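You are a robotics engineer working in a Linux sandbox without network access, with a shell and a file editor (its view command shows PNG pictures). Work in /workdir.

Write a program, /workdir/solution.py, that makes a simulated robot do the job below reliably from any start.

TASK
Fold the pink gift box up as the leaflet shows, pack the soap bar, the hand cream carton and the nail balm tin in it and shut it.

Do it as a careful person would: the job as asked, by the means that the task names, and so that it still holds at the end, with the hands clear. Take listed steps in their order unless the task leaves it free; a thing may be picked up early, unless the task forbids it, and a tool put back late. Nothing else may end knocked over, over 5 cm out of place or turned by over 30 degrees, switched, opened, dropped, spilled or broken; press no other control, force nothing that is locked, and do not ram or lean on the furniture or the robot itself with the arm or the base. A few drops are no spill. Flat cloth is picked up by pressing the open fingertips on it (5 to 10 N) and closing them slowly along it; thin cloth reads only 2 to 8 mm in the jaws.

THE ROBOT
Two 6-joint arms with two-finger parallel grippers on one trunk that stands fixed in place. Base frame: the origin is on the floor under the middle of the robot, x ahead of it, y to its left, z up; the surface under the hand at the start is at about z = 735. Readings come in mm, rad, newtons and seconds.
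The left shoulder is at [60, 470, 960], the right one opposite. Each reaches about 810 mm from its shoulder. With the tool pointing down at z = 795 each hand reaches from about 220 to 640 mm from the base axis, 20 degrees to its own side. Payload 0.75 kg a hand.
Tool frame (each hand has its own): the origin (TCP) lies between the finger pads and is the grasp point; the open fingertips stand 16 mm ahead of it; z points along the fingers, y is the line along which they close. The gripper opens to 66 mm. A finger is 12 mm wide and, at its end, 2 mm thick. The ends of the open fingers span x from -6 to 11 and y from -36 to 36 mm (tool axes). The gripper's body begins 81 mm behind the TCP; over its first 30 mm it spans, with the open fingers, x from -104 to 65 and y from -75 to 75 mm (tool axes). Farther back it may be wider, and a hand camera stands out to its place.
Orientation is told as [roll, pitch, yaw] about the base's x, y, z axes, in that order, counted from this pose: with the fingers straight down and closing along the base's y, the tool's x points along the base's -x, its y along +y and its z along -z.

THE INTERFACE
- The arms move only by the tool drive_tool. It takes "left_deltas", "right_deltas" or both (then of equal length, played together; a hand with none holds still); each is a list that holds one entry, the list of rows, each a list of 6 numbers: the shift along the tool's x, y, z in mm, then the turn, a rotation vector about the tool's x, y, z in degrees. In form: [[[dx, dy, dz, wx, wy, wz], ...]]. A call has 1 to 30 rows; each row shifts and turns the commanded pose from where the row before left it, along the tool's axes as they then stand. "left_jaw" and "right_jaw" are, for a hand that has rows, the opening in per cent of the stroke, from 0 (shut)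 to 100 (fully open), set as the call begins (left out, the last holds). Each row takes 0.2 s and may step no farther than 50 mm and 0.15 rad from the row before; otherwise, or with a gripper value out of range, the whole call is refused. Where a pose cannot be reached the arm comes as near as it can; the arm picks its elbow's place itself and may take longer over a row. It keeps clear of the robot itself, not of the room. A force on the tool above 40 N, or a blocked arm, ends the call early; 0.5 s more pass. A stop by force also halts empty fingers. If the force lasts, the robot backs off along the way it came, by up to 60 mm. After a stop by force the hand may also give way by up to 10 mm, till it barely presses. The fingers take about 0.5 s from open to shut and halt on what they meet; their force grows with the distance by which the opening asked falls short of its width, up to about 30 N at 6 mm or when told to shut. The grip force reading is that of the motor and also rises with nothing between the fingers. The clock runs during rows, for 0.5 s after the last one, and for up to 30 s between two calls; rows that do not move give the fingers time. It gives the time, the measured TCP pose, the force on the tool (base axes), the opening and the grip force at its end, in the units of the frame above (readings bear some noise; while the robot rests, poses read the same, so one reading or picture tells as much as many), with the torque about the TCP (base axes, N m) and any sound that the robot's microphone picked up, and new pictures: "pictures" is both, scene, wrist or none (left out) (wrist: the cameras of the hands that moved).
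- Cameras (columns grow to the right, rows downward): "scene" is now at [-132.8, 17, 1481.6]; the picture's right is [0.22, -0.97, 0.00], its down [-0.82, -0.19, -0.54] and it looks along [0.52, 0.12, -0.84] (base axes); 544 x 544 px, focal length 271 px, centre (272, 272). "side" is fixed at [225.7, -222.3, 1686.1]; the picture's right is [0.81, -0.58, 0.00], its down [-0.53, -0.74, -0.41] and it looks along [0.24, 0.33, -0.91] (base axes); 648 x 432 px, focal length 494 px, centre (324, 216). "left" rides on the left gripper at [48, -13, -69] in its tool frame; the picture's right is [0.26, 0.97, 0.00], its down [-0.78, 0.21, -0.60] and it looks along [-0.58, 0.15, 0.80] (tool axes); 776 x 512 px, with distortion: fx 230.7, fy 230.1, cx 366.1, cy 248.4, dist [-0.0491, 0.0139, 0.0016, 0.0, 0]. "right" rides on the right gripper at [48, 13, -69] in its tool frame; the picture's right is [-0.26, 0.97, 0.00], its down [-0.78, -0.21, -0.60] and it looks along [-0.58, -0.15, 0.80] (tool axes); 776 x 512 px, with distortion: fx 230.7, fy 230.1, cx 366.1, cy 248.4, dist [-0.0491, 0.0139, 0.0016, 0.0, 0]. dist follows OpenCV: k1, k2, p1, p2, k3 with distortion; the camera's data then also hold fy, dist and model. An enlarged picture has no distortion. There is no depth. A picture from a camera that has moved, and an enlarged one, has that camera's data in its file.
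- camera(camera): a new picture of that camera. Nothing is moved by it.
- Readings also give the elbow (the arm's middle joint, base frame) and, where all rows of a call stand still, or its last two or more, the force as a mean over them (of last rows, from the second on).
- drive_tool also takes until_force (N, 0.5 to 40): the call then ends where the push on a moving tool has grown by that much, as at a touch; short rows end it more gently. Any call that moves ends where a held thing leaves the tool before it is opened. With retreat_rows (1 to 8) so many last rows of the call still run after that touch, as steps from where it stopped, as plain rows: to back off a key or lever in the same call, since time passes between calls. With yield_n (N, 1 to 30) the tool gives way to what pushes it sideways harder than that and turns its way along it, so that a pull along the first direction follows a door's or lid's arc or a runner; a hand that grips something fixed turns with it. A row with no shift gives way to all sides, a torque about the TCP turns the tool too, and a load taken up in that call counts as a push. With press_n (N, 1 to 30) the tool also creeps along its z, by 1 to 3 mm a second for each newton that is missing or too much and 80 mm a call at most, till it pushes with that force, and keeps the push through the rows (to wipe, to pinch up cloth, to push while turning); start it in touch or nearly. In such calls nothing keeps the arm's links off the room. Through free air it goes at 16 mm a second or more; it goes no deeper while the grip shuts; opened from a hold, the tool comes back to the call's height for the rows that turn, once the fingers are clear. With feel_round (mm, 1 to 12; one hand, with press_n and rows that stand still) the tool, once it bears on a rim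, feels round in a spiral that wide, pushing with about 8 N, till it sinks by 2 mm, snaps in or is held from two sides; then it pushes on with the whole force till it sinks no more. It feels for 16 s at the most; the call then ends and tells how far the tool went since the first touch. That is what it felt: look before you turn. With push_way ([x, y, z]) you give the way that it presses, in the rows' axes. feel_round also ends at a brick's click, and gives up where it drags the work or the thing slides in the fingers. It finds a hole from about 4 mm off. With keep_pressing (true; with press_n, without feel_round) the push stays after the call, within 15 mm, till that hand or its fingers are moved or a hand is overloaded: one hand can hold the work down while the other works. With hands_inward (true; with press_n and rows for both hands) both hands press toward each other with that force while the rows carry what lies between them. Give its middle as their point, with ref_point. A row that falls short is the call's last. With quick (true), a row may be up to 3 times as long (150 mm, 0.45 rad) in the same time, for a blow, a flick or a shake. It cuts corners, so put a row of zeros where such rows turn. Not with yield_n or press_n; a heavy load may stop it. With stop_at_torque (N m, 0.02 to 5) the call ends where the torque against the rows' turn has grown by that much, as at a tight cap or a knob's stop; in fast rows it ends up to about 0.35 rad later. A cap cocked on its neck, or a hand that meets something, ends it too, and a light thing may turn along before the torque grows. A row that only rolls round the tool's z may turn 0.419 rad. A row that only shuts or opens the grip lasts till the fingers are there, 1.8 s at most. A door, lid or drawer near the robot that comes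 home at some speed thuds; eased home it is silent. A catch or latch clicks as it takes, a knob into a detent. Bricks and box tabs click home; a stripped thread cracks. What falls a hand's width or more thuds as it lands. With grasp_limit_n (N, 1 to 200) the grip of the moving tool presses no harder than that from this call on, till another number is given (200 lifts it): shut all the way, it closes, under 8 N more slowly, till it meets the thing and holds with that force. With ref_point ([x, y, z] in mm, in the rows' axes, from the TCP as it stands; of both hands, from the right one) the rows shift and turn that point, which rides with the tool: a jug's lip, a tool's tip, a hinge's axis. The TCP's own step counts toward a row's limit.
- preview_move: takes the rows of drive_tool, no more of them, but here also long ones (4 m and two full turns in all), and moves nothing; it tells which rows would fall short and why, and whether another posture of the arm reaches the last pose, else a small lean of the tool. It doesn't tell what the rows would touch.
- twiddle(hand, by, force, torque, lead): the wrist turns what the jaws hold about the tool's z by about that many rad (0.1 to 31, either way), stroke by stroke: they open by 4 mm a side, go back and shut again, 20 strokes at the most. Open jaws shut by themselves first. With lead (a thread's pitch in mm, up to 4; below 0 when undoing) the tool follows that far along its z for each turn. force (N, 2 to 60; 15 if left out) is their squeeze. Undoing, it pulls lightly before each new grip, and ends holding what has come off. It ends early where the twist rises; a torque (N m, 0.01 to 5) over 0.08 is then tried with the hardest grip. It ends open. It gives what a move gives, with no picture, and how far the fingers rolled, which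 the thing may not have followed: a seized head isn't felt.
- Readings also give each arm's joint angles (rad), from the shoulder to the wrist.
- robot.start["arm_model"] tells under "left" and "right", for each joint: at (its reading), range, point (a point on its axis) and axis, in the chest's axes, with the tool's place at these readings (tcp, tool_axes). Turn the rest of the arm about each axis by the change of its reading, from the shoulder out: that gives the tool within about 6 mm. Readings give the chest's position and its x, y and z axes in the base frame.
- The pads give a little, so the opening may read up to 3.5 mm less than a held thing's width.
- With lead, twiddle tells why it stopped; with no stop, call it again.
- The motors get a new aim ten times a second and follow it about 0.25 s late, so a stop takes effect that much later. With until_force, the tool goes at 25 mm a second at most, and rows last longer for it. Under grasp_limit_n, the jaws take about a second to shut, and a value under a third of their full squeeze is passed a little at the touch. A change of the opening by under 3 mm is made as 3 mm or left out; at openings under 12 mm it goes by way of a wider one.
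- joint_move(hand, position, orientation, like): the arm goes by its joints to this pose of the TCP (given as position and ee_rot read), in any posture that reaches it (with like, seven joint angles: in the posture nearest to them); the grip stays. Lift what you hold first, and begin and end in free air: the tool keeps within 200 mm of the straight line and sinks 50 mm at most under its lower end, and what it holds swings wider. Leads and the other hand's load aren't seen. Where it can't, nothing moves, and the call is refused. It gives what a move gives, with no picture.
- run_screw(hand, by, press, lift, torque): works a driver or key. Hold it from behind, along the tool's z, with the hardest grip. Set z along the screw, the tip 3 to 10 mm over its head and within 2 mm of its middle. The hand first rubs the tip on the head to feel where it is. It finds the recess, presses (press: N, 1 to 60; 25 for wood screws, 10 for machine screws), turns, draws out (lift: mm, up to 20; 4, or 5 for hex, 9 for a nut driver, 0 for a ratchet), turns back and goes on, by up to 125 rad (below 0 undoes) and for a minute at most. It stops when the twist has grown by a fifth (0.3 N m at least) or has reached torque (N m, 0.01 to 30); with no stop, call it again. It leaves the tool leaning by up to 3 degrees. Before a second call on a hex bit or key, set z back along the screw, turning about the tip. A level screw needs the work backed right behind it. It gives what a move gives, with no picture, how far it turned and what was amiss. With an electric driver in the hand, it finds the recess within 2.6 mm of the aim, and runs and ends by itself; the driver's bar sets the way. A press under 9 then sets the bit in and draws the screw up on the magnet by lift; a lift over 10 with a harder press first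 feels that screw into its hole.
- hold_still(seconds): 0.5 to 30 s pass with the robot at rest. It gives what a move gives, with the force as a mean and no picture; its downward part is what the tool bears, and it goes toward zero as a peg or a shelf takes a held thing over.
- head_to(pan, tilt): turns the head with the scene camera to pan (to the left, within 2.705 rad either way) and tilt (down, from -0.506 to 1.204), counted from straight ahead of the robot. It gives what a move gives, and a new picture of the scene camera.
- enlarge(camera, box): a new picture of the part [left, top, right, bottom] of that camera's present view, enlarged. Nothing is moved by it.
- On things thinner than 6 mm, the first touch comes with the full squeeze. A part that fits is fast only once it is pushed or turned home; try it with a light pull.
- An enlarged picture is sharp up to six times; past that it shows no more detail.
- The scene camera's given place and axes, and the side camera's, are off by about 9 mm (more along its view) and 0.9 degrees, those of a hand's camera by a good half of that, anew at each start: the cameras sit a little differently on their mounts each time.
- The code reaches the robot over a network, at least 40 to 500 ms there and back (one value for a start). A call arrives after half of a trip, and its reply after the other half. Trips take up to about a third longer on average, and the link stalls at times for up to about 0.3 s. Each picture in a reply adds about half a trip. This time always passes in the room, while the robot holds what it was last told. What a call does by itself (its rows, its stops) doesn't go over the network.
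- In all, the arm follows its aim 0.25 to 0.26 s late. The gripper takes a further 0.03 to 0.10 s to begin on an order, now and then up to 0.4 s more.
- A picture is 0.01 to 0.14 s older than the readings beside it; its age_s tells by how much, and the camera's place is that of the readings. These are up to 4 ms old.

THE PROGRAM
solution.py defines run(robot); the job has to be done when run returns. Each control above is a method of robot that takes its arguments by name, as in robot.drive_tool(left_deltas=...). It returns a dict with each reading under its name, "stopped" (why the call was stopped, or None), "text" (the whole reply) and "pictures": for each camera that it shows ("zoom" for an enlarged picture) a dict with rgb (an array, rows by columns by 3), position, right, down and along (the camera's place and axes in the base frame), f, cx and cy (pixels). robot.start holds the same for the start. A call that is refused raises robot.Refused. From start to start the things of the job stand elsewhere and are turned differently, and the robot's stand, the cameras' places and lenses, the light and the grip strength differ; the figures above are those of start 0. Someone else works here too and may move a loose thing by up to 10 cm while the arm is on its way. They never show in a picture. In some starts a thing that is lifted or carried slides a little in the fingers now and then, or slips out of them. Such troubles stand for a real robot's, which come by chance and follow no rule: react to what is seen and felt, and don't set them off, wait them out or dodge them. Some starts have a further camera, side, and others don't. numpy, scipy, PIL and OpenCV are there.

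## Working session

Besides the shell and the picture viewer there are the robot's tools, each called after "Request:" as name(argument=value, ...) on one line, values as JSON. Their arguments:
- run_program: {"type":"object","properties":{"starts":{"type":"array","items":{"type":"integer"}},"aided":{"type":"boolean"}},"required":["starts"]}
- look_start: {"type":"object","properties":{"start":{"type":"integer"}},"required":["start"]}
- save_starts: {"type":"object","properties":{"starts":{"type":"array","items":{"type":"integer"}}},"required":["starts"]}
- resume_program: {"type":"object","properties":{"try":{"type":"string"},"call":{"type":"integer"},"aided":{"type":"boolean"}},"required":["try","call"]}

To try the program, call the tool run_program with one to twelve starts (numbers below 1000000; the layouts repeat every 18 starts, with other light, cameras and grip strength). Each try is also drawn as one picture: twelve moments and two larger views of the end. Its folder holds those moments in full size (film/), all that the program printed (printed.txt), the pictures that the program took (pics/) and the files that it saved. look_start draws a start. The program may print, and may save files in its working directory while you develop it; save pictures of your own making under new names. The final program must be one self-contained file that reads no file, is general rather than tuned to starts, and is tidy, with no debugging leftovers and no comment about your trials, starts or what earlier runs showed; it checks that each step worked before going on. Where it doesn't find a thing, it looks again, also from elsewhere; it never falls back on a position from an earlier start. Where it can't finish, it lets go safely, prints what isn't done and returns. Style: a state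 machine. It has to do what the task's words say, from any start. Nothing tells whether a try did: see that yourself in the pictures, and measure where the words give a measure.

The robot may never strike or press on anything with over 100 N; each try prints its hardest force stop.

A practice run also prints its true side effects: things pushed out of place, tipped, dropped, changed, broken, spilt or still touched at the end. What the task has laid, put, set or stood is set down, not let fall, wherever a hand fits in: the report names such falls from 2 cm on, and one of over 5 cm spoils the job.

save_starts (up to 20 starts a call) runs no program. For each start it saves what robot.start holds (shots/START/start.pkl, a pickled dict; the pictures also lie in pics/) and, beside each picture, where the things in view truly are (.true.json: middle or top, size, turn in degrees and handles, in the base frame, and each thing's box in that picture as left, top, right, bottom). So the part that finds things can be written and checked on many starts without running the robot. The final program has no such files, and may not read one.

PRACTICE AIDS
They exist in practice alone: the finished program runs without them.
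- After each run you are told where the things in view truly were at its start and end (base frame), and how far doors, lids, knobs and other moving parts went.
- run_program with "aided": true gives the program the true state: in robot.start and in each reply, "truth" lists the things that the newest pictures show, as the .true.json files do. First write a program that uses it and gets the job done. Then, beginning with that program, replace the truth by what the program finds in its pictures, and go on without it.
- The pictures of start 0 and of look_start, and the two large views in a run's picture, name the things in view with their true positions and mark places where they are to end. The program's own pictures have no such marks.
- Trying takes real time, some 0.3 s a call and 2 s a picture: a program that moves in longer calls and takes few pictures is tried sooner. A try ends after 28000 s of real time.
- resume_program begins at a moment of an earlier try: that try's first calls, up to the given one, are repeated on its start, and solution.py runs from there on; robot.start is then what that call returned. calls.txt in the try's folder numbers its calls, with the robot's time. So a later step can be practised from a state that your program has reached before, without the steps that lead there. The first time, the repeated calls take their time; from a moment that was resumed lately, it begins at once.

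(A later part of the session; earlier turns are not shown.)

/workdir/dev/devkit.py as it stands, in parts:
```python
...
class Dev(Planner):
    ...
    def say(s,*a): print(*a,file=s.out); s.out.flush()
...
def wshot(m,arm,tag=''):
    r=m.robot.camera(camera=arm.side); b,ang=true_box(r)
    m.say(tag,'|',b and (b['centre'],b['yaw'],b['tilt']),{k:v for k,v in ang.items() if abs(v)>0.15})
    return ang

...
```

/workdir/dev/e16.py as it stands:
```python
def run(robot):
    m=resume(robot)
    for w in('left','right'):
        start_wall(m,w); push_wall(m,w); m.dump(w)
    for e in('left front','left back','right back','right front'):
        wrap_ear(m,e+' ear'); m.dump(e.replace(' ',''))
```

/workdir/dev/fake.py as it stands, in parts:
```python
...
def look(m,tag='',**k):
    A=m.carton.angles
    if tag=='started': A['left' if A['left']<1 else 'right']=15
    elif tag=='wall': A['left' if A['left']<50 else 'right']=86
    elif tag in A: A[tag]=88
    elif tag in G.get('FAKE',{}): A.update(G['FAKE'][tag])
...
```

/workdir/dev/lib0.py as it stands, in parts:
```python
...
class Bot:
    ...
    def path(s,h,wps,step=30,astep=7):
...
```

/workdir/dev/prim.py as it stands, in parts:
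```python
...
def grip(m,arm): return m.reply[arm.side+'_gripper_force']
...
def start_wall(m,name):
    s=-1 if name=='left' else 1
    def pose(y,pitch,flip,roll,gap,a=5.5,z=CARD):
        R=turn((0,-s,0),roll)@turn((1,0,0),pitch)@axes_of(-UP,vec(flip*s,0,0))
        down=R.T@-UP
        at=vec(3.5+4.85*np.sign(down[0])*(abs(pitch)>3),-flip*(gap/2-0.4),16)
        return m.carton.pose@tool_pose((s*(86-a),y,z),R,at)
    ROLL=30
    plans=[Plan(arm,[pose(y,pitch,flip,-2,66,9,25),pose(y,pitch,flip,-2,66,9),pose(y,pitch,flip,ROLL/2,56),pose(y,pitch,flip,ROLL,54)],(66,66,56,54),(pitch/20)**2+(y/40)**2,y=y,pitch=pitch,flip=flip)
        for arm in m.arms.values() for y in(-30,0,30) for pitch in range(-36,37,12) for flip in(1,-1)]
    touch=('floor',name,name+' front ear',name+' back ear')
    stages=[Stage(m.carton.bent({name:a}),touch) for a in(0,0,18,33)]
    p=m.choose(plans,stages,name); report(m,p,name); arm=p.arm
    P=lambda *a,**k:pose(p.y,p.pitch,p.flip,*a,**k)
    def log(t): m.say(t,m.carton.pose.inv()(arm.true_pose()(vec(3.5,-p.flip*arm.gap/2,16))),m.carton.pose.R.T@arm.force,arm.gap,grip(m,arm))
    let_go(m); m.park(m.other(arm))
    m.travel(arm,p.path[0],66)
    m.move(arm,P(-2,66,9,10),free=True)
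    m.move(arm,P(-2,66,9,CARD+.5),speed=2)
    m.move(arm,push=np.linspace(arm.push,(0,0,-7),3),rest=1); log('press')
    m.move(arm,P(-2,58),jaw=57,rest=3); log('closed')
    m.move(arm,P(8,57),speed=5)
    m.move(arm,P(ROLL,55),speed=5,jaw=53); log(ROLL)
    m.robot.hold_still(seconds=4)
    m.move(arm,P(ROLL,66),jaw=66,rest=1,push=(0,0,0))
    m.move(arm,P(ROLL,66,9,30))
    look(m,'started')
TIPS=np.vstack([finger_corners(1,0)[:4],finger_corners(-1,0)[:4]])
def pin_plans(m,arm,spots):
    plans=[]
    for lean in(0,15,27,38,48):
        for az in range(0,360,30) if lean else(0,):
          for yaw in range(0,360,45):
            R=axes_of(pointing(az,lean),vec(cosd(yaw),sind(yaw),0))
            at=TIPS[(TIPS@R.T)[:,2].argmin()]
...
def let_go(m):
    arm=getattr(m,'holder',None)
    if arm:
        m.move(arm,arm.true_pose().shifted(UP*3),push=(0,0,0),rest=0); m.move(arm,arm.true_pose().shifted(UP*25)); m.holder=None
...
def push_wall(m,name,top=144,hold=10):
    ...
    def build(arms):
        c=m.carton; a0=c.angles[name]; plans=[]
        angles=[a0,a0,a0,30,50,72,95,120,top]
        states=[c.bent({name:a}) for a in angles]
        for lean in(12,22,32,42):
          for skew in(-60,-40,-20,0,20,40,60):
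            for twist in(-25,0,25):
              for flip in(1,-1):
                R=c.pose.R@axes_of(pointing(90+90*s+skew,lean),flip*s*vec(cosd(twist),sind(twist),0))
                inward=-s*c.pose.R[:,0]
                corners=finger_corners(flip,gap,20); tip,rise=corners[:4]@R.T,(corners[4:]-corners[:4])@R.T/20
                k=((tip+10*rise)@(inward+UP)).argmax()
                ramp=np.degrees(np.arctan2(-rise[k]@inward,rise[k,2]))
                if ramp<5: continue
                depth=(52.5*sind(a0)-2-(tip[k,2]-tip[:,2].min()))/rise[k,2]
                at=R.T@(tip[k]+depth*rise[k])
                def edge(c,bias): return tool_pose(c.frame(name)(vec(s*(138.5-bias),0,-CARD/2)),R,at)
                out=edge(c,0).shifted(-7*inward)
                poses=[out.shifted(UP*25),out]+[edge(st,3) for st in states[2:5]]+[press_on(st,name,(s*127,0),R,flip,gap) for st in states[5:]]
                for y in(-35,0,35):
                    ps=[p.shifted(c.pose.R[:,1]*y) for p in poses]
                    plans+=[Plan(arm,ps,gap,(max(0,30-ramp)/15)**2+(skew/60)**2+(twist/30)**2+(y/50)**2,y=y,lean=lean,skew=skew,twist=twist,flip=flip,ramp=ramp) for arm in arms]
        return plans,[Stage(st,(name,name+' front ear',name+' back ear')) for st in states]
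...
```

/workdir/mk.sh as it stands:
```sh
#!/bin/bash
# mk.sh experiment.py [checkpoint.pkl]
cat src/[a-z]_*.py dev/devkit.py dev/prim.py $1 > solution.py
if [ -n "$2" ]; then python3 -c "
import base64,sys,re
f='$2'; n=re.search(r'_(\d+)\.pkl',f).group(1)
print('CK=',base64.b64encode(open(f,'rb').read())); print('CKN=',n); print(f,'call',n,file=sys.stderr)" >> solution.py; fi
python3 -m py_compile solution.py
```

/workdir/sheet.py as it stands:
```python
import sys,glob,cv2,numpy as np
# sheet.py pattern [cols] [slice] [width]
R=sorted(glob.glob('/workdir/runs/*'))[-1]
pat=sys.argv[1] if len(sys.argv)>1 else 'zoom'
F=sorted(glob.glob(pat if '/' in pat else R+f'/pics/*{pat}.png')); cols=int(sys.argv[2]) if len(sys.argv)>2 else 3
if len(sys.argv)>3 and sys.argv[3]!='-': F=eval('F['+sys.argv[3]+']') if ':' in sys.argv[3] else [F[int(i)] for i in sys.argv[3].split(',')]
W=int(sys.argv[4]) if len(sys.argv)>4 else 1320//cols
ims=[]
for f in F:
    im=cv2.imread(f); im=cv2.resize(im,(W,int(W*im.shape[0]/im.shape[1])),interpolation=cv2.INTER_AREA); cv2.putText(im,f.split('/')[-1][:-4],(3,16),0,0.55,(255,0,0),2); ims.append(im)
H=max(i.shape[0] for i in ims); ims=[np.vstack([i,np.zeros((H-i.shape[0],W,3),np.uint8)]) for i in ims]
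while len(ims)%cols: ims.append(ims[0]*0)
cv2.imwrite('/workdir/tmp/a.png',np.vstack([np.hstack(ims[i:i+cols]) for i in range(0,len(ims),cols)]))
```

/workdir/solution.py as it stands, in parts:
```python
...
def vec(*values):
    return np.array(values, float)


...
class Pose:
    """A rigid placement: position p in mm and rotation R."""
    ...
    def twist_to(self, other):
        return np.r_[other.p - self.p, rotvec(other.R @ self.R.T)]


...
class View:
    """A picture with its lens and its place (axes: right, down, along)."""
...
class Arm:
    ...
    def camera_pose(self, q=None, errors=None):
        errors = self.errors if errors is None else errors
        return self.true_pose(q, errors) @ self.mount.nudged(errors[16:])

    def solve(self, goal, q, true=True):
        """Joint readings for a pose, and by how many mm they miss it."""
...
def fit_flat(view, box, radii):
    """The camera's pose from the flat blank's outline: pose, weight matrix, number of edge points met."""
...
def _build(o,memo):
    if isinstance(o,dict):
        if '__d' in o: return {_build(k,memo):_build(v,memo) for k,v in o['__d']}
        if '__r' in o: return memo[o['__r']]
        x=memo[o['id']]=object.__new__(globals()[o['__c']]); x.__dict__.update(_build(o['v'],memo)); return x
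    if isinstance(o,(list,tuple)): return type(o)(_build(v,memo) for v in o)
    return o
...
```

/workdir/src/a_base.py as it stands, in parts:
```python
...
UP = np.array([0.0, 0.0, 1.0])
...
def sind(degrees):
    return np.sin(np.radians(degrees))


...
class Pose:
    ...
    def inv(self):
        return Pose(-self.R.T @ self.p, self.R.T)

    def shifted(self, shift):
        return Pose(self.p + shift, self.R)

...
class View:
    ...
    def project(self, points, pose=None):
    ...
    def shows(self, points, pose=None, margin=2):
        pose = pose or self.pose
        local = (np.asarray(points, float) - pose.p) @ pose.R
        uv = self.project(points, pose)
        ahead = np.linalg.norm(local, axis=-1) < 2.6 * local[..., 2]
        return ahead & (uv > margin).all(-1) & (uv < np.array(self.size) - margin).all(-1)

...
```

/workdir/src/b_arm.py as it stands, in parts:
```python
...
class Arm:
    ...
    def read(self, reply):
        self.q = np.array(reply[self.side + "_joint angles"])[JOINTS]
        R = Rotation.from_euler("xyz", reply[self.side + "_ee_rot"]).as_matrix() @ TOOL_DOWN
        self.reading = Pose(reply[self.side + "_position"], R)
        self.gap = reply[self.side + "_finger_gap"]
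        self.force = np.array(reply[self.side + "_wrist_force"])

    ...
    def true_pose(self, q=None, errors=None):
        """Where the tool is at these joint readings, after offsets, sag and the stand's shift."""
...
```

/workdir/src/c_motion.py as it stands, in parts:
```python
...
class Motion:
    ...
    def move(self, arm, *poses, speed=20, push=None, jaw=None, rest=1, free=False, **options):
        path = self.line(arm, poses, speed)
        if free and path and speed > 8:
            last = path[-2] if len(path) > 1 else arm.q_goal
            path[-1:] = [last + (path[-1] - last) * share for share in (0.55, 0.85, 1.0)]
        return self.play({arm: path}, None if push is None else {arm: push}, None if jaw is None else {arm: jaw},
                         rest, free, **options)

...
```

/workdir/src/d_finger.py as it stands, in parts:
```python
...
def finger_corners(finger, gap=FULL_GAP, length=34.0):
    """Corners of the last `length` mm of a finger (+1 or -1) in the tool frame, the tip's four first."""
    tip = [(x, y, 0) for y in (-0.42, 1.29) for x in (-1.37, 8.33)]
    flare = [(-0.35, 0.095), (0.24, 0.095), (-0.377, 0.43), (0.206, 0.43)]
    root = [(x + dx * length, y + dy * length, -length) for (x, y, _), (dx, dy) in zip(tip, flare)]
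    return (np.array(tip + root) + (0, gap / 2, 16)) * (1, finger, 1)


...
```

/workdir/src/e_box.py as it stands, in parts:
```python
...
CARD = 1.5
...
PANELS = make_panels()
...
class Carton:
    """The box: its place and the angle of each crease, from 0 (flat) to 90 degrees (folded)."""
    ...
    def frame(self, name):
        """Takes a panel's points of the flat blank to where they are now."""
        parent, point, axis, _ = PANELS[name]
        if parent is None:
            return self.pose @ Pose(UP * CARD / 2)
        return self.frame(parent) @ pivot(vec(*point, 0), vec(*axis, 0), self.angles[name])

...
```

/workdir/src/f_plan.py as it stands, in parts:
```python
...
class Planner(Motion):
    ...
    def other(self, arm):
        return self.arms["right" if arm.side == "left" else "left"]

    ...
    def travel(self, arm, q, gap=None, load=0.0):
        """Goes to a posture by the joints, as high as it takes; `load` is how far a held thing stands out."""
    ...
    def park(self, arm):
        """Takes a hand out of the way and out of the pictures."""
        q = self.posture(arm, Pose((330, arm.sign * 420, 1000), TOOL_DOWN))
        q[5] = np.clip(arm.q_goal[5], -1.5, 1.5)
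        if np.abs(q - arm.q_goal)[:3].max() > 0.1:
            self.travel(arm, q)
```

```bash
cd /workdir; cat runs/018_start5/calls.txt | cut -c1-100 | sed -n 20,62p; ls runs/018_start5/pics runs/018_start5/film; grep -n "" dev/e14.py | cut -c1-220
```

```text
20 54.2 s camera
21 58.6 s drive_tool
22 58.8 s camera
23 64.5 s drive_tool
24 68.7 s drive_tool
25 70.2 s drive_tool
26 72.1 s drive_tool
27 73.6 s drive_tool
28 75.1 s drive_tool
29 76.8 s drive_tool
30 79.3 s drive_tool
31 84.0 s hold_still
32 85.1 s drive_tool
33 86.4 s drive_tool
34 86.6 s enlarge
35 93.4 s drive_tool
36 100.2 s drive_tool
37 103.7 s drive_tool
38 105.4 s drive_tool
39 107.1 s drive_tool
40 108.6 s drive_tool
41 108.8 s enlarge
42 113.4 s drive_tool
43 114.9 s drive_tool
44 116.2 s drive_tool
45 117.9 s drive_tool
46 121.3 s drive_tool
47 124.9 s drive_tool
48 135.6 s hold_still
49 135.8 s camera
50 138.1 s drive_tool
51 139.6 s drive_tool
52 139.8 s enlarge
53 140.8 s drive_tool
54 142.1 s drive_tool
55 146.1 s drive_tool
56 149.0 s drive_tool
57 150.7 s drive_tool
58 152.7 s drive_tool
59 154.2 s drive_tool
60 155.8 s drive_tool
61 157.6 s drive_tool
62 160.1 s drive_tool
runs/018_start5/film:
00_59s.png
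01_70s.png
02_77s.png
03_93s.png
04_107s.png
05_113s.png
06_136s.png
07_146s.png
08_165s.png
09_184s.png
10_195s.png
11_216s.png

runs/018_start5/pics:
048_zoom.json
048_zoom.png
058_zoom.json
058_zoom.png
069_left.json
069_left.png
072_zoom.json
072_zoom.png
089_zoom.json
089_zoom.png
097_zoom.json
097_zoom.png
107_right.json
107_right.png
110_zoom.json
110_zoom.png
1:def run(robot):
2:    m=resume(robot); L,R=m.L,m.R
3:    start_wall(m,'left'); m.dump('left')
4:    m.park(L)
5:    pin(m,R,[(60,-20)],cost=lambda az,lean:-lean/10*cosd(az-160))
6:    look(m,'pinned'); box=m.carton.pose
7:    gap=30; lean=20; Q=tool_R(box,0,0,lean)
8:    z=Q[:,2]; face=vec(3.5,gap/2-0.4,16)
9:    def P(th,s,bias=0):
10:        edge=box((-86-(52.5-bias)*cosd(th),0,0.75+(52.5-bias)*sind(th)))
11:        return tool_pose(edge,Q,face+vec(0,0.095*s,-s))
12:    def T(th,r=40):
13:        return tool_pose(box((-86-r*cosd(th)-0.75*sind(th),0,0.75+r*sind(th)-0.75*cosd(th))),Q,face)
14:    th=m.carton.angles['left']; s=52.5*sind(th)-3.5
15:    m.travel(L,m.posture(L,P(th,s,-8).shifted(UP*25)),gap)
16:    m.move(L,P(th,s,-8).shifted(UP*6),free=True); m.move(L,P(th,s,-6),speed=3); m.move(L,P(th,s,3),speed=3)
17:    m.say(m.tip(L,face),box.R.T@L.force); wshot(m,L,'in')
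18:    m.move(L,*[P(a,s,3) for a in(20,30,40,50)],speed=4); m.say(m.tip(L,face),box.R.T@L.force);wshot(m,L,'50')
19:    m.move(L,P(60,s+5,1),T(70),speed=4); wshot(m,L,'70')
20:    m.dump('w70')
21:    for top,low,hold in((70,35,0),(90,45,0),(90,45,8),(110,55,0),(130,65,0),(150,75,0)):
22:        m.move(L,*[T(a) for a in range(low+10,top+1,10)],T(top),speed=5); 
23:        if hold: m.robot.hold_still(seconds=hold)
24:        m.say(box.R.T@L.force); wshot(m,L,f'top {top} {hold}')
25:        m.move(L,*[T(a,34) for a in range(top,low,-10)],T(low,34).shifted(box.R@vec(-8,0,0)),speed=5); wshot(m,L,'rest')
```

View /workdir/tmp/a.png

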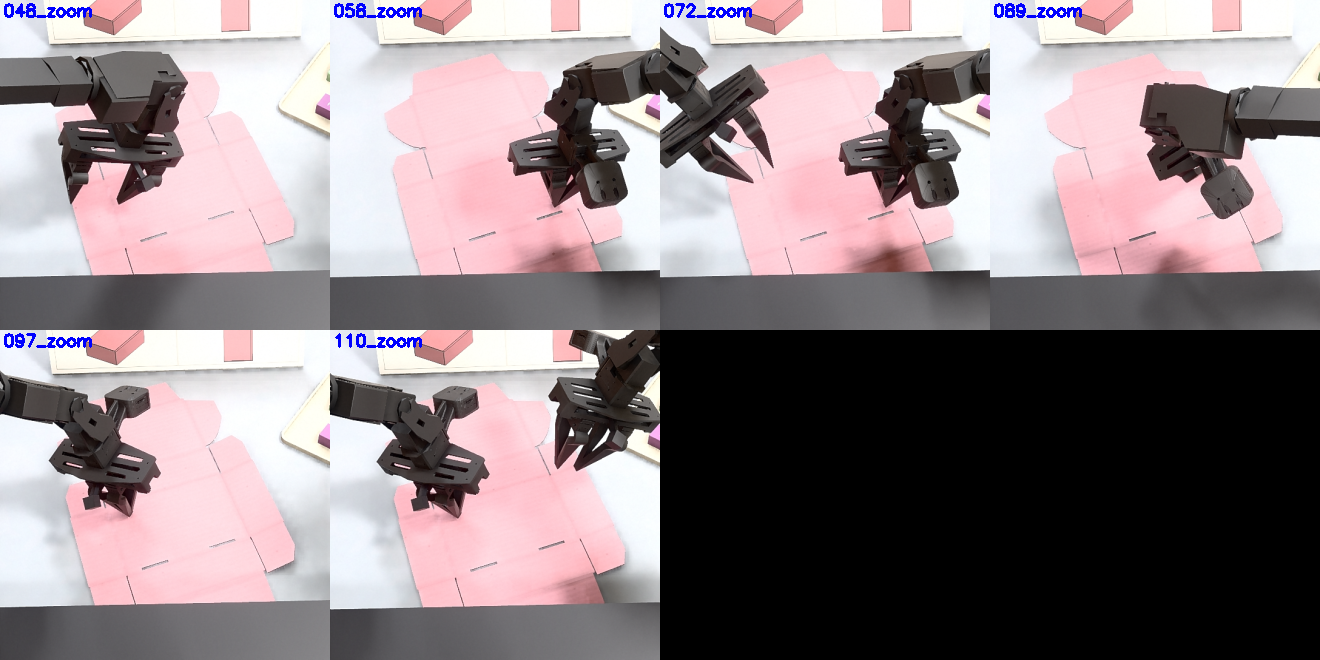

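```bash
cd /workdir; python3 - <<'E'
s=open('dev/prim.py').read()
a=s.index("    P=lambda *a,**k:pose(p.y"); b=s.index("TIPS=np")
s=s[:a]+'''    P=lambda *a,**k:pose(p.y,p.pitch,p.flip,*a,**k)
    def tips():
        T=m.carton.pose.inv()@arm.true_pose(); c=[T(finger_corners(f,arm.gap)[:4]) for f in(-p.flip,p.flip)]
        return [k[k[:,2].argmin()] for k in c]
    def log(t): m.say(t,*tips(),m.carton.pose.R.T@arm.force,arm.gap,grip(m,arm))
    let_go(m); m.park(m.other(arm))
    m.travel(arm,p.path[0],66)
    m.move(arm,P(-4,66,6,13),free=True); log('hover')
    m.move(arm,P(-4,66,6,4.6),speed=2,rest=0)
    m.move(arm,push=np.linspace(arm.push,(0,0,-5),3),rest=1); log('outer'); zo=tips()[1][2]
    m.move(arm,P(2,66,6),speed=5); log('inner'); zi=tips()[0][2]
    level=np.degrees((zo+0.3-zi)/65); m.say('level',level)
    m.move(arm,P(level,66,6),speed=5,push=(0,0,-7)); log('level')
    m.move(arm,P(level,59,6),speed=2,jaw=55,rest=3,grasp_limit_n=4); log('closed')
    m.move(arm,P(8,58,5),speed=5); log(8)
    m.move(arm,P(ROLL,56,4),speed=5); log(ROLL); wshot(m,arm,'up')
    m.robot.hold_still(seconds=4)
    m.move(arm,P(ROLL,66),jaw=66,rest=1,push=(0,0,0),grasp_limit_n=200)
    m.move(arm,P(ROLL,66,9,30))
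    look(m,'started')
'''+s[b:]
s=s.replace("out=edge(c,0).shifted(-7*inward)","out=edge(c,0).shifted(-(9+depth*np.tan(np.radians(ramp)))*inward)")
s=s.replace("depth=(52.5*sind(a0)-2-","depth=(min(20,52.5*sind(a0)-3.5)-")
open('dev/prim.py','w').write(s)
E
./mk.sh dev/e16.py runs/009_start5/ck_cal_23.pkl
```

```text
runs/009_start5/ck_cal_23.pkl call 23
```

Request:
resume_program(try="009_start5", call=23, aided=true)

```text
start 5: the program crashed; ended at 223 s after 66 calls; force stops 0; side effects: gift box is still touched; picture: runs/019_start5/film.png
truly, at the start (base frame, mm): pink gift box middle [344.0, 34.0, 736.0], turned -71.0 degrees; soap bar middle [568.0, -235.0, 749.0], turned 152.0 degrees; pink gift box inside top [345.0, 34.0, 737.0], turned -71.0 degrees; hand cream carton middle [470.0, -223.0, 749.0], turned -126.0 degrees; nail balm tin middle [517.0, -309.0, 748.0], turned 146.0 degrees; gift goods tray middle [513.0, -252.0, 739.0], turned 146.0 degrees; pink gift box back wall middle [425.0, 62.0, 736.0], turned to -0.0 degrees (shut 90.0, open 0.0); pink gift box front wall middle [263.0, 6.0, 736.0], turned to -0.0 degrees (shut 90.0, open 0.0); pink gift box left side middle [307.0, 140.0, 736.0], turned to -0.0 degrees (shut 90.0, open 0.0); pink gift box wall top middle [236.0, -4.0, 736.0], turned to -0.0 degrees (shut 90.0, open 0.0); pink gift box left back ear middle [387.0, 167.0, 736.0], turned to 0.0 degrees (shut 90.0, open 0.0); pink gift box right side middle [380.0, -72.0, 736.0], turned to -0.0 degrees (shut 90.0, open 0.0); pink gift box left front ear middle [225.0, 111.0, 736.0], turned to -0.0 degrees (shut 90.0, open 0.0); pink gift box right back ear middle [460.0, -44.0, 736.0], turned to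 0.0 degrees (shut 90.0, open 0.0); pink gift box inner wall middle [209.0, -13.0, 736.0], turned to -0.0 degrees (shut 90.0, open 0.0); pink gift box right front ear middle [298.0, -100.0, 736.0], turned to -0.0 degrees (shut 90.0, open 0.0)
truly, at the end (base frame, mm): pink gift box middle [348.0, 30.0, 736.0], turned -71.0 degrees; soap bar middle [568.0, -235.0, 749.0], turned 152.0 degrees; pink gift box inside top [350.0, 31.0, 737.0], turned -71.0 degrees; hand cream carton middle [470.0, -223.0, 749.0], turned -126.0 degrees; nail balm tin middle [517.0, -309.0, 748.0], turned 146.0 degrees; pink gift box left side middle [311.0, 136.0, 736.0], turned to 0.0 degrees (shut 90.0, open 0.0); pink gift box left back ear middle [392.0, 164.0, 736.0], turned to 0.0 degrees (shut 90.0, open 0.0); pink gift box back wall middle [429.0, 59.0, 736.0], turned to 0.0 degrees (shut 90.0, open 0.0); pink gift box right side middle [378.0, -53.0, 762.0], turned to 84.2 degrees (shut 90.0, open 0.0); pink gift box right back ear middle [458.0, -25.0, 762.0], turned to -0.4 degrees (shut 90.0, open 0.0); pink gift box right front ear middle [296.0, -82.0, 762.0], turned to -0.4 degrees (shut 90.0, open 0.0); pink gift box left front ear middle [230.0, 107.0, 736.0], turned to 0.0 degrees (shut 90.0, open 0.0); pink gift box front wall middle [267.0, 2.0, 736.0], turned to -0.0 degrees (shut 90.0, open 0.0); pink gift box left lid wing middle [476.0, 183.0, 736.0], turned to 0.0 degrees (shut 90.0, open 0.0); pink gift box lid middle [507.0, 86.0, 736.0], turned to -0.0 degrees (shut 90.0, open 0.0); pink gift box wall top middle [241.0, -7.0, 736.0], turned to -0.0 degrees (shut 90.0, open 0.0)
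truly, parts that move: pink gift box back wall turns from 90 (shut) to 0 (open) degrees: -0 at the start, -0 to -0 on the way, 0 at the end; pink gift box front wall turns from 90 (shut) to 0 (open) degrees: -0 at the start, -0 to -0 on the way, -0 at the end; pink gift box left side turns from 90 (shut) to 0 (open) degrees: -0 at the start, -0 to 0.1 on the way, 0 at the end; pink gift box wall top turns from 90 (shut) to 0 (open) degrees: -0 at the start, -0 to -0 on the way, -0 at the end; pink gift box left back ear turns from 90 (shut) to 0 (open) degrees: 0 at the start, 0 to 0.1 on the way, 0 at the end; pink gift box right side turns from 90 (shut) to 0 (open) degrees: -0 at the start, -0 to 141.8 on the way, 84.2 at the end; pink gift box left front ear turns from 90 (shut) to 0 (open) degrees: -0 at the start, -0 to -0 on the way, 0 at the end; pink gift box right back ear turns from 90 (shut) to 0 (open) degrees: 0 at the start, -8.5 to 0 on the way, -0.4 at the end
Traceback (most recent call last):
  File "solution.py", line 1081, in run
    wrap_ear(m,e+' ear'); m.dump(e.replace(' ',''))
    ~~~~~~~~^^^^^^^^^^^^
  File "solution.py", line 1066, in wrap_ear
    p=team(m,build,[(x,y,0) for x in(-50,0,50) for y in(-145,-90,0,90,150)],('floor','front','rim','inner','back','lid','left wing','right wing','flap'),name); arm=p.arm
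  File "solution.py", line 992, in team
    if not works: raise Trouble('no hand for '+what)
                  ^^^^^^^^^^^^^^^^^^^^^^^^^^^^^^^^^^
<run_path>.Trouble: no hand for left front ear
```

```bash
cd /workdir; cut -c1-230 $(ls -d runs/*|tail -1)/out.txt; python3 sheet.py zoom 4
```

```text
left left {'cost': 0.4, 'room': 27.0, 'y': 0.0, 'pitch': 0.0, 'flip': 1.0} q [0.9 0.5 1.9 0.1 0.8 1.2] [ 1.   0.9  1.2 -0.1  1.5  1.4]
hover [-80.6   4.6  12.3] [-147.3    4.6    7.9] [-0.1 -0.5  1.8] 66.0 0.1
outer [-81.8   5.2   4.9] [-148.5    5.     0.5] [-0.6 -0.4 14.9] 66.0 0.1
inner [-79.3  -4.3   2.6] [-145.3   -4.3    5.2] [-4.6 -1.5 11.1] 65.2 0.0
level -1.57983074826442
level [-81.1  -4.    2.5] [-147.6   -4.1    0.6] [3.  1.2 4.1] 65.6 0.1
closed [-83.5  -4.1   2.2] [-141.2   -4.2    0.8] [-6.6 -1.4 14.7] 56.8 0.1
8 [-80.7  -4.2   2.7] [-137.4   -4.4   10.6] [-4.3 -1.8 13.6] 56.4 0.0
30 [-79.9   5.9   2.9] [-128.9    6.1   31. ] [-5.1 -1.2 12.8] 55.6 0.0
up | ([343.0, 34.0, 736.0], -71.0, 0) {}
started | moved [ 1.3 -0.3] -0.3 tilt 0 {}
planning 0.5 0.8 cost 0.959023306467479
pin right {'cost': 0.2, 'room': 27.0, 'x': 60.0, 'y': -35.0, 'lean': 15.0, 'az': 210.0, 'yaw': 0.0} q [ 0.9  0.7  1.4  0.3  0.9 -2.6] [ 0.9  0.8  1.4  0.3  0.9 -2.6]
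pinned [-1.2 -2.5 12. ]
held | moved [-1.2  1.3] -0.1 tilt 0 {}
left left {'cost': 0.9, 'room': 27.0, 'y': 0.0, 'lean': 32.0, 'skew': -40.0, 'twist': 0.0, 'flip': 1.0, 'ramp': 28.7} q [0.6 0.5 2.1 1.  0.7 0.2] [0.7 0.6 1.8 0.9 0.8 0.5]
apart [40.2]
[-2.3 -1.4  0.3]
top | ([345.0, 34.0, 736.0], -71.0, 0) {}
wall | moved [-0.1  0. ] 0.0 tilt 0 {}
right right {'cost': 1.5, 'room': 19.6, 'y': 0.0, 'pitch': 12.0, 'flip': 1.0} q [ 1.   0.7  1.6 -0.2  0.7 -2.3] [ 1.1  1.   1.1 -0.6  1.3 -2.1]
hover [79.3  0.7 14. ] [146.    0.4   9.6] [ 0.1 -0.3  1.4] 66.0 0.0
outer [80.5  2.3  4.8] [146.8   2.2   0.1] [ 0.1 -1.3  6.6] 65.6 0.1
inner [78.9  0.9  1.6] [145.8   0.5   3.8] [ 1.8 -2.3  6.9] 66.0 0.0
level -1.082996329673987
level [81.2 -0.4  1.6] [148.   -1.2   0. ] [-2.9  3.7  1.2] 66.0 0.0
closed [81.8 -0.5  2.1] [141.9  -0.9   0.8] [ 3.5 -5.6 12.8] 59.2 3.2
8 [79.9  0.1  1.7] [138.6  -0.3  10.1] [ 3.5 -4.1 14.3] 58.4 4.7
30 [80.1  0.5  1.9] [130.1   0.4  30.6] [ 2.4 -3.8 13.6] 56.8 2.7
up | ([345.0, 32.0, 736.0], -71.0, 0) {'right': 36.3}
started | moved [-0.3  0.4] 0.2 tilt 0 {'right': 16.2}
planning 0.4 1.0 cost 0.34256693640110325
pin left {'cost': 0.2, 'room': 27.0, 'x': -60.0, 'y': 35.0, 'lean': 15.0, 'az': 330.0, 'yaw': 135.0} q [0.8 0.6 1.7 0.4 0.8 0.1] [0.8 0.7 1.7 0.4 0.7 0.1]
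pinned [0.4 1.3 8.7]
held | moved [4.6 1.2] 0.0 tilt 0 {'right': 16.2}
right right {'cost': 0.2, 'room': 27.0, 'y': 0.0, 'lean': 32.0, 'skew': 0.0, 'twist': 0.0, 'flip': -1.0, 'ramp': 37.4} q [ 0.7  0.6  1.7  0.7  0.7 -0.2] [0.8 0.8 1.5 0.7 0.7 0.1]
apart [44.1]
[ 4.3 -5.   4.1]
top | ([348.0, 30.0, 736.0], -71.0, 0) {'right': 141.8, 'right back ear': -8.5, 'right front ear': -8.5}
wall | moved [0.2 0.7] 0.4 tilt 0 {'right': 84.2}
```

```bash
cd /workdir; ls runs/019_start5/pics | grep png; python3 sheet.py 'runs/019_start5/pics/*[lr][ei][fg]*t.png' 2 0,2
```

```text
047_left.png
052_zoom.png
062_zoom.png
073_left.png
076_zoom.png
091_right.png
096_zoom.png
103_zoom.png
114_right.png
117_zoom.png
```

View /workdir/tmp/a.png

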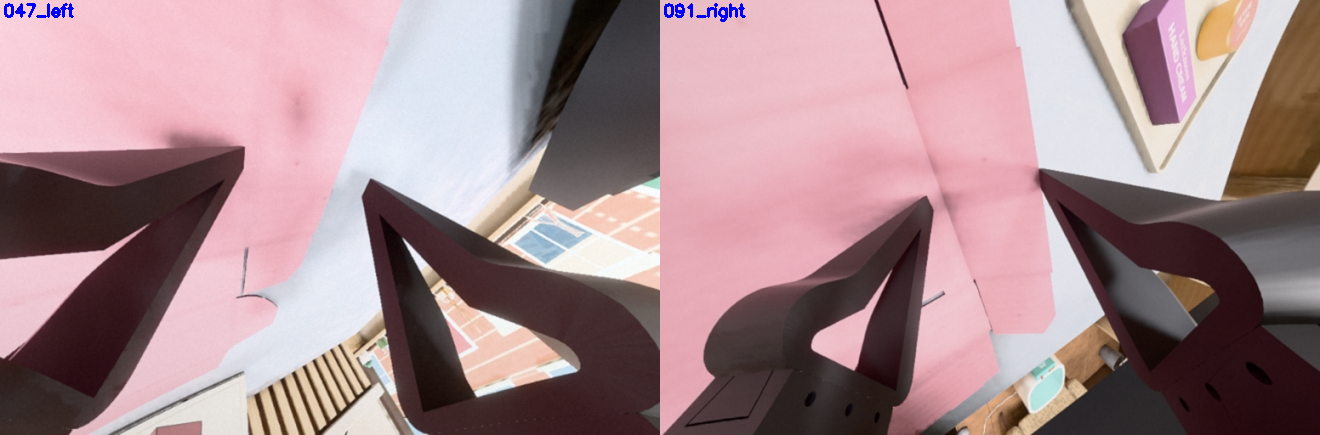

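```bash
cd /workdir; cat runs/019_start5/pics/047_left.json; cat > tmp/chk.py <<'E'
import sys,json,pickle,cv2,numpy as np,glob
exec(open('/workdir/solution.py').read())
def load(f):
    j=json.load(open(f[:-4]+'.json')); j['rgb']=cv2.imread(f)[...,::-1].copy(); return j
def ck(f):
    m=object.__new__(Dev); m.__dict__.update(_build(pickle.load(open(f,'rb')),{})); return m
E
cat > tmp/c1.py <<'E'
exec(open('/workdir/tmp/chk.py').read())
m=ck('/workdir/runs/009_start5/ck_cal_23.pkl')
p=load('/workdir/runs/019_start5/pics/047_left.png'); arm=m.L
v=View(p)
reading=v.pose@Pose((48,-13,-69),Rotation.from_matrix(np.c_[[0.26,0.97,0],[-0.78,0.21,-0.60],[-0.58,0.15,0.80]]).as_matrix()).inv()
q,_=arm.solve(reading,vec(1,.9,1.2,-.1,1.5,1.4),true=False); print(q)
v.pose=arm.camera_pose(q)
pose,W,n=fit_flat(v,m.box,(30,20,12,6,3,3))
for P in(v.pose,pose): print((m.box.inv()@P@arm.mount.inv())(finger_corners(-1,55.6)[:4]).mean(0),n)
print(np.degrees(v.pose.twist_to(pose)[3:]))
E
python3 tmp/c1.py
```

```text
{"position": [288.9, 71.2, 822.9], "right": [-0.5348, 0.6768, 0.5061], "down": [0.7847, 0.1756, 0.5946], "along": [0.3135, 0.715, -0.6249], "f": 230.7, "cx": 366.1, "cy": 248.4, "fy": 230.1, "dist": [-0.0491, 0.0139, 0.0016, 0.0, 0], "model": "radial", "age_s": 0.028}[ 1.   0.9  1.2 -0.1  1.5  1.4]
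[-81.4   1.5   3.5] 123
[-77.1  -3.9   6.6] 123
[-0.2  0.3  1.1]
```

```bash
cd /workdir; cat >> tmp/chk.py <<'E'
def draw(v,carton,pose=None,names=PANELS,col=(0,160,0),im=None,k=2):
    im=cv2.resize(v.rgb[...,::-1],None,fx=k,fy=k) if im is None else im
    for n in names:
        o=np.array(PANELS[n][3],float)
        for a,b in zip(o,np.roll(o,-1,0)):
            P=carton.frame(n)(np.c_[np.linspace(a,b,40),np.full(40,CARD/2)]); ok=v.shows(P,pose)
            for u in v.project(P,pose)[ok]: cv2.circle(im,tuple(np.round(u*k-.5).astype(int)),1,col,-1)
    return im
E
cat >> tmp/c1.py <<'E'
im=draw(v,Carton(m.box)); draw(v,Carton(m.box),pose,col=(255,0,0),im=im)
for f in(1,-1):
  for u in v.project(finger_corners(f,55.6),arm.mount): cv2.circle(im,tuple(np.round(u*2-.5).astype(int)),2,(0,255,255),-1)
cv2.imwrite('/workdir/tmp/a.png',im[:,200:1100])
E
python3 tmp/c1.py
```

```text
[ 1.   0.9  1.2 -0.1  1.5  1.4]
[-81.4   1.5   3.5] 123
[-77.1  -3.9   6.6] 123
[-0.2  0.3  1.1]
```

View /workdir/tmp/a.png

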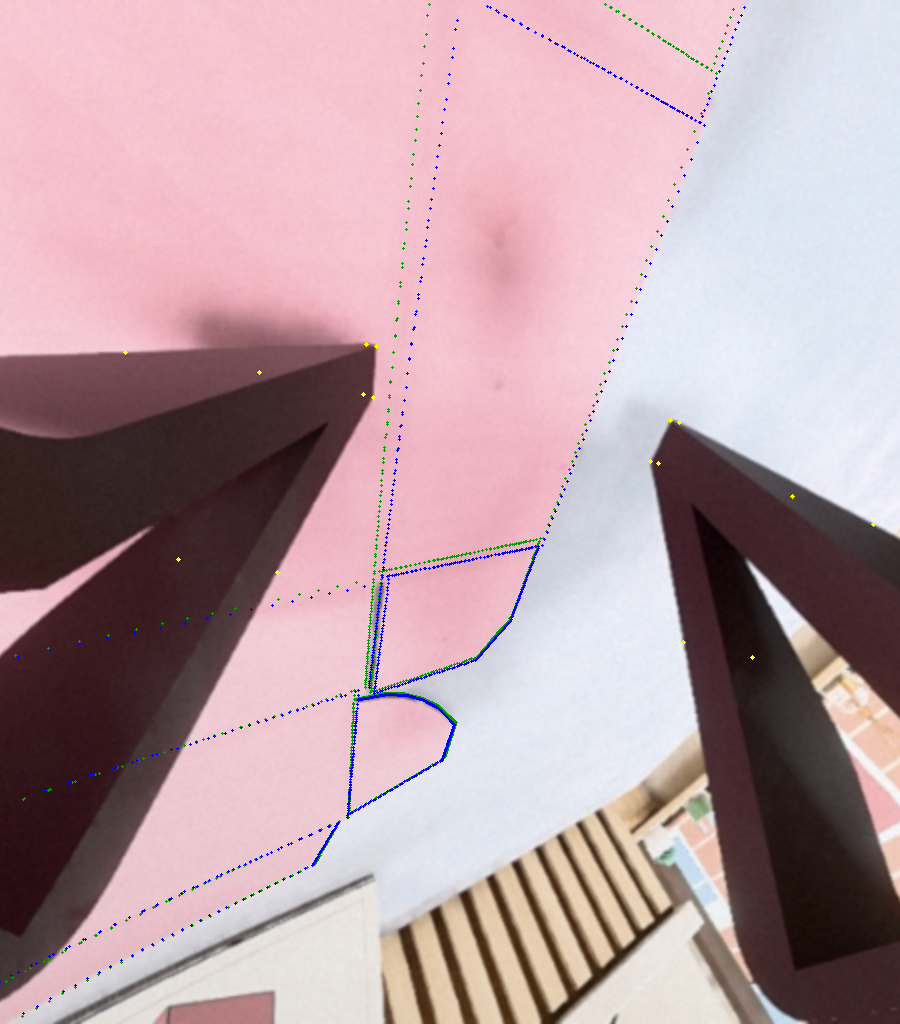

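```bash
cd /workdir; python3 - <<'E'
s=open('dev/prim.py').read()
a=s.index("    m.travel(arm,p.path[0],66)\n    m.move(arm,P(-4,66"); b=s.index("TIPS=np")
s=s[:a]+'''    m.travel(arm,p.path[0],61)
    inward=-s*m.carton.pose.R[:,0]
    m.move(arm,P(2.5,61,2,10),free=True); log('hover')
    m.move(arm,P(2.5,61,2),speed=2,rest=0)
    m.move(arm,push=np.linspace(arm.push,(0,0,-4),3),rest=1); log('inner'); zi=tips()[0][2]
    m.move(arm,P(-4,61,2,4.3),speed=5,push=(0,0,-3)); log('outer'); zo=tips()[1][2]
    level=np.degrees((zo+0.4-zi)/60); m.say('level',level)
    for extra in(0,3,6,9):
        m.move(arm,P(-4,61,11+extra,4.3),speed=3,push=2*inward-2*UP); log('slid')
        if s*tips()[1][0]<136.5: break
    a=86-s*tips()[0][0]
    m.move(arm,P(level,61,a),speed=5,push=2*inward-7*UP); log('level')
    m.move(arm,jaw=55,rest=3,grasp_limit_n=4); log('closed')
    a=86-s*tips()[0][0]
    m.move(arm,P(8,58,a),speed=5,push=-7*UP); log(8)
    m.move(arm,P(ROLL,56,a),speed=5); log(ROLL); wshot(m,arm,'up')
    m.robot.hold_still(seconds=4)
    m.move(arm,P(ROLL,66,a+2),jaw=66,rest=1,push=(0,0,0),grasp_limit_n=200)
    m.move(arm,P(ROLL,66,a+2,30))
    look(m,'started')
'''+s[b:]
open('dev/prim.py','w').write(s)
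E
./mk.sh dev/e16.py runs/009_start5/ck_cal_23.pkl
```

```text
runs/009_start5/ck_cal_23.pkl call 23
```

Request:
resume_program(try="009_start5", call=23, aided=true)

```text
start 5: the program crashed; ended at 332 s after 104 calls; force stops 0; side effects: gift box is still touched; picture: runs/020_start5/film.png
truly, at the start (base frame, mm): pink gift box middle [344.0, 34.0, 736.0], turned -71.0 degrees; soap bar middle [568.0, -235.0, 749.0], turned 152.0 degrees; pink gift box inside top [345.0, 34.0, 737.0], turned -71.0 degrees; hand cream carton middle [470.0, -223.0, 749.0], turned -126.0 degrees; nail balm tin middle [517.0, -309.0, 748.0], turned 146.0 degrees; gift goods tray middle [513.0, -252.0, 739.0], turned 146.0 degrees; pink gift box back wall middle [425.0, 62.0, 736.0], turned to -0.0 degrees (shut 90.0, open 0.0); pink gift box front wall middle [263.0, 6.0, 736.0], turned to -0.0 degrees (shut 90.0, open 0.0); pink gift box left side middle [307.0, 140.0, 736.0], turned to -0.0 degrees (shut 90.0, open 0.0); pink gift box wall top middle [236.0, -4.0, 736.0], turned to -0.0 degrees (shut 90.0, open 0.0); pink gift box left back ear middle [387.0, 167.0, 736.0], turned to 0.0 degrees (shut 90.0, open 0.0); pink gift box right side middle [380.0, -72.0, 736.0], turned to -0.0 degrees (shut 90.0, open 0.0); pink gift box left front ear middle [225.0, 111.0, 736.0], turned to -0.0 degrees (shut 90.0, open 0.0); pink gift box right back ear middle [460.0, -44.0, 736.0], turned to 0.0 degrees (shut 90.0, open 0.0); pink gift box inner wall middle [209.0, -13.0, 736.0], turned to -0.0 degrees (shut 90.0, open 0.0); pink gift box right front ear middle [298.0, -100.0, 736.0], turned to -0.0 degrees (shut 90.0, open 0.0)
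truly, at the end (base frame, mm): pink gift box middle [353.0, 29.0, 736.0], turned -71.0 degrees; soap bar middle [568.0, -235.0, 749.0], turned 152.0 degrees; pink gift box inside top [354.0, 30.0, 737.0], turned -71.0 degrees; hand cream carton middle [470.0, -223.0, 749.0], turned -126.0 degrees; nail balm tin middle [517.0, -309.0, 748.0], turned 146.0 degrees; pink gift box right side middle [389.0, -77.0, 736.0], turned to 0.2 degrees (shut 90.0, open 0.0); pink gift box left side middle [324.0, 113.0, 762.0], turned to 85.7 degrees (shut 90.0, open 0.0); pink gift box left back ear middle [404.0, 141.0, 762.0], turned to -0.6 degrees (shut 90.0, open 0.0); pink gift box front wall middle [272.0, 1.0, 736.0], turned to 0.7 degrees (shut 90.0, open 0.0); pink gift box right front ear middle [308.0, -104.0, 737.0], turned to 1.1 degrees (shut 90.0, open 0.0); pink gift box back wall middle [434.0, 57.0, 736.0], turned to 0.0 degrees (shut 90.0, open 0.0); pink gift box right back ear middle [470.0, -48.0, 737.0], turned to 1.2 degrees (shut 90.0, open 0.0); pink gift box wall top middle [245.0, -8.0, 737.0], turned to 0.1 degrees (shut 90.0, open 0.0); pink gift box left front ear middle [242.0, 85.0, 762.0], turned to -0.8 degrees (shut 90.0, open 0.0); pink gift box inner wall middle [219.0, -17.0, 738.0], turned to 1.2 degrees (shut 90.0, open 0.0); pink gift box left lid wing middle [481.0, 181.0, 736.0], turned to 0.0 degrees (shut 90.0, open 0.0)
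truly, parts that move: pink gift box back wall turns from 90 (shut) to 0 (open) degrees: -0 at the start, -1.6 to 0.5 on the way, 0 at the end; pink gift box front wall turns from 90 (shut) to 0 (open) degrees: -0 at the start, -1.5 to 0.8 on the way, 0.7 at the end; pink gift box left side turns from 90 (shut) to 0 (open) degrees: -0 at the start, -0 to 144.2 on the way, 85.7 at the end; pink gift box wall top turns from 90 (shut) to 0 (open) degrees: -0 at the start, -0 to 0.5 on the way, 0.1 at the end; pink gift box left back ear turns from 90 (shut) to 0 (open) degrees: 0 at the start, -13.2 to 7.9 on the way, -0.6 at the end; pink gift box right side turns from 90 (shut) to 0 (open) degrees: -0 at the start, -0 to 11.1 on the way, 0.2 at the end; pink gift box left front ear turns from 90 (shut) to 0 (open) degrees: -0 at the start, -13.2 to 7.4 on the way, -0.8 at the end; pink gift box right back ear turns from 90 (shut) to 0 (open) degrees: 0 at the start, 0 to 1.3 on the way, 1.2 at the end
Traceback (most recent call last):
  File "solution.py", line 1087, in run
    wrap_ear(m,e+' ear'); m.dump(e.replace(' ',''))
    ~~~~~~~~^^^^^^^^^^^^
  File "solution.py", line 1072, in wrap_ear
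    p=team(m,build,[(x,y,0) for x in(-50,0,50) for y in(-145,-90,0,90,150)],('floor','front','rim','inner','back','lid','left wing','right wing','flap'),name); arm=p.arm
  File "solution.py", line 998, in team
    if not works: raise Trouble('no hand for '+what)
                  ^^^^^^^^^^^^^^^^^^^^^^^^^^^^^^^^^^
<run_path>.Trouble: no hand for right back ear
```

```bash
cd /workdir; cut -c1-230 $(ls -d runs/*|tail -1)/out.txt; python3 sheet.py zoom 4
```

```text
left left {'cost': 0.4, 'room': 27.0, 'y': 0.0, 'pitch': 0.0, 'flip': 1.0} q [0.9 0.5 1.9 0.1 0.8 1.2] [ 1.   0.9  1.2 -0.1  1.5  1.4]
hover [-82.   -3.8  10.5] [-143.6   -3.9   13.2] [-3.3 -1.5  1.4] 60.8 0.1
inner [-79.1  -4.5   2.9] [-140.7   -4.5    5.1] [-2.  -0.5  6.4] 60.8 0.1
outer [-85.1  -4.9   4.7] [-147.    -5.     0.5] [0.8 0.6 0.7] 61.2 0.3
level -1.9384062216102798
slid [-78.2   5.8   4.5] [-141.8    5.5    0.7] [-10.6  -1.4   9.2] 62.8 4.0
slid [-77.5   6.8   3.9] [-141.9    6.     0.5] [-13.8  -2.9  13.2] 63.6 5.0
slid [-69.2  -4.9   4.5] [-131.1   -4.9    0.3] [-2.3 -0.6  1.4] 61.2 0.1
level [-67.9  -4.1   3.2] [-130.3   -4.3    0.8] [-4.6 -1.4 11.9] 61.6 0.4
closed [-71.   -4.5   2.4] [-130.2   -4.6    0.7] [-5.8 -2.2 13.4] 58.4 4.3
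8 [-68.4  -4.5   3. ] [-126.3   -4.5   11.3] [-5.4 -1.4 12.9] 57.6 3.5
30 [-69.   -4.    2.5] [-118.3   -3.9   30.8] [-4.1 -1.5 14.8] 56.0 0.1
up | ([348.0, 25.0, 736.0], -70.0, 0) {'left': 36.0}
started | moved [10.9  1.1] 0.9 tilt 0 {'left': 15.9}
planning 0.5 0.8 cost 0.9777433009277081
pin right {'cost': 0.2, 'room': 27.0, 'x': 60.0, 'y': -35.0, 'lean': 15.0, 'az': 180.0, 'yaw': 135.0} q [0.9 0.7 1.5 0.2 0.8 1.3] [0.9 0.7 1.5 0.3 0.7 1.2]
pinned [-0.5 -1.6 12.1]
held | moved [-0.1 -0.1] -0.1 tilt 0 {'left': 15.9}
left left {'cost': 0.9, 'room': 27.0, 'y': 0.0, 'lean': 32.0, 'skew': -40.0, 'twist': 0.0, 'flip': 1.0, 'ramp': 28.7} q [0.6 0.5 2.1 1.  0.7 0.3] [0.7 0.6 1.7 0.9 0.7 0.6]
apart [39.2]
[-6.4 -1.6  4.4]
top | ([349.0, 23.0, 736.0], -70.0, 0) {'left': 144.2, 'left back ear': -13.2, 'left front ear': -13.2}
wall | moved [-0.1  0.1] 0.0 tilt 0 {'left': 85.7}
right right {'cost': 1.3, 'room': 24.2, 'y': 0.0, 'pitch': 12.0, 'flip': 1.0} q [ 0.9  0.7  1.6 -0.2  0.7 -2.4] [ 1.1  1.   1.1 -0.6  1.3 -2.1]
hover [82.8  0.7 10.1] [144.8   0.6  13.1] [ 2.1 -2.7  0.6] 61.2 0.0
inner [80.8  1.5  1.8] [142.8   1.3   4.6] [ 1.3 -1.4  4.7] 61.2 0.0
outer [83.5 -1.3  4.3] [145.8  -1.2   0.4] [-0.6  2.9 -0.6] 61.6 0.0
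level -0.9932236693941037
slid [73.1 -0.6  4.5] [135.4  -0.7   0.2] [ 2.1 -2.5  0.7] 61.6 0.1
level [72.2 -0.6  1.7] [134.3  -0.8   0.6] [ 3.3 -3.  10. ] 61.2 0.1
closed [72.4 -0.6  1.7] [134.1  -0.8   0.5] [ 2.3 -3.2  9.2] 60.8 4.4
8 [70.3 -0.2  1.7] [131.   -0.4  10.6] [ 3.4 -5.4 13.7] 60.4 4.0
30 [70.9  0.3  1.9] [118.2   0.1  29. ] [ 2.4 -3.  10.5] 53.6 0.1
up | ([346.0, 29.0, 736.0], -71.0, 0) {'left': 85.6, 'left front ear': -0.3}
started | moved [-8.7  1.3] -0.9 tilt 0 {'left': 85.5}
planning 0.4 1.8 cost 0.5944681506738901
pin left {'cost': 0.3, 'room': 11.7, 'x': -60.0, 'y': 35.0, 'lean': 15.0, 'az': 270.0, 'yaw': 270.0} q [0.8 0.8 1.4 0.3 1.1 2.6] [0.8 0.8 1.4 0.3 1.1 2.6]
pinned [-0.2  2.4 12.3]
held | moved [2.8 0.8] -0.0 tilt 0 {'left': 85.5}
right right {'cost': 0.4, 'room': 27.0, 'y': 0.0, 'lean': 42.0, 'skew': 0.0, 'twist': 0.0, 'flip': -1.0, 'ramp': 47.4} q [ 0.6  0.7  1.7  1.   0.8 -0.4] [ 0.8  0.8  1.5  1.   0.7 -0.2]
apart [37.2]
[ 1.  -2.7  2.4]
top | ([348.0, 30.0, 736.0], -71.0, 0) {'left': 85.5, 'left front ear': -0.3}
wall | moved [-0.1  0.1] 0.0 tilt 0 {'left': 85.5}
planning 0.5 1.0 cost 1.116414778383621
pin right {'cost': 0.6, 'room': 27.0, 'x': 50.0, 'y': 0.0, 'lean': 27.0, 'az': 180.0, 'yaw': 45.0} q [0.9 0.8 1.5 0.5 0.7 2.5] [0.9 0.8 1.4 0.6 0.7 2.4]
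pinned [-2.6 -2.5 14.1]
held | moved [-1.8  1.2] 0.1 tilt 0 {'left': 85.5}
left front ear left {'cost': 0.8, 'room': 10.6, 'pitch': -15.0, 'roll': 0.0, 'flip': 1.0, 'gap': 30.9, 'wide': 45.9} q [ 0.9  0.4  1.9  0.4  0.9 -2.1] [ 0.8  0.5  1.6  0.4  1.  -2.1]
apart [33.9]
top | ([353.0, 30.0, 736.0], -71.0, 0) {'left': 132.8, 'right': 0.2, 'left front ear': -0.2, 'right back ear': 1.3, 'left back ear': -0.2, 'inner': 1.2}
left front ear | moved [3.3 3. ] 0.2 tilt 0 {'inner': 1.2, 'left': 85.7, 'left front ear': -1.0, 'left back ear': -1.0, 'right back ear': 1.3}
planning 0.3 0.9 cost 0.04505371364007343
left back ear (kept) left {'cost': 0.1, 'room': 27.0, 'pitch': 0.0, 'roll': 0.0, 'flip': -1.0, 'gap': 29.1, 'wide': 43.8} q [0.7 0.5 1.7 0.1 0.9 1. ] [0.9 0.5 1.7 0.1 0.9 1.2]
top | ([353.0, 29.0, 736.0], -71.0, 0) {'left': 131.2, 'right': 0.2, 'left back ear': -1.2, 'front': 0.7, 'right front ear': 1.1, 'right back ear': 1.2, 'left front ear': -1.2, 'inner': 1.2}
left back ear | moved [ 0.2 -0.2] -0.1 tilt 0 {'front': 0.7, 'inner': 1.2, 'left': 85.7, 'left front ear': -0.8, 'left back ear': -0.6, 'right front ear': 1.1, 'right back ear': 1.2}
```

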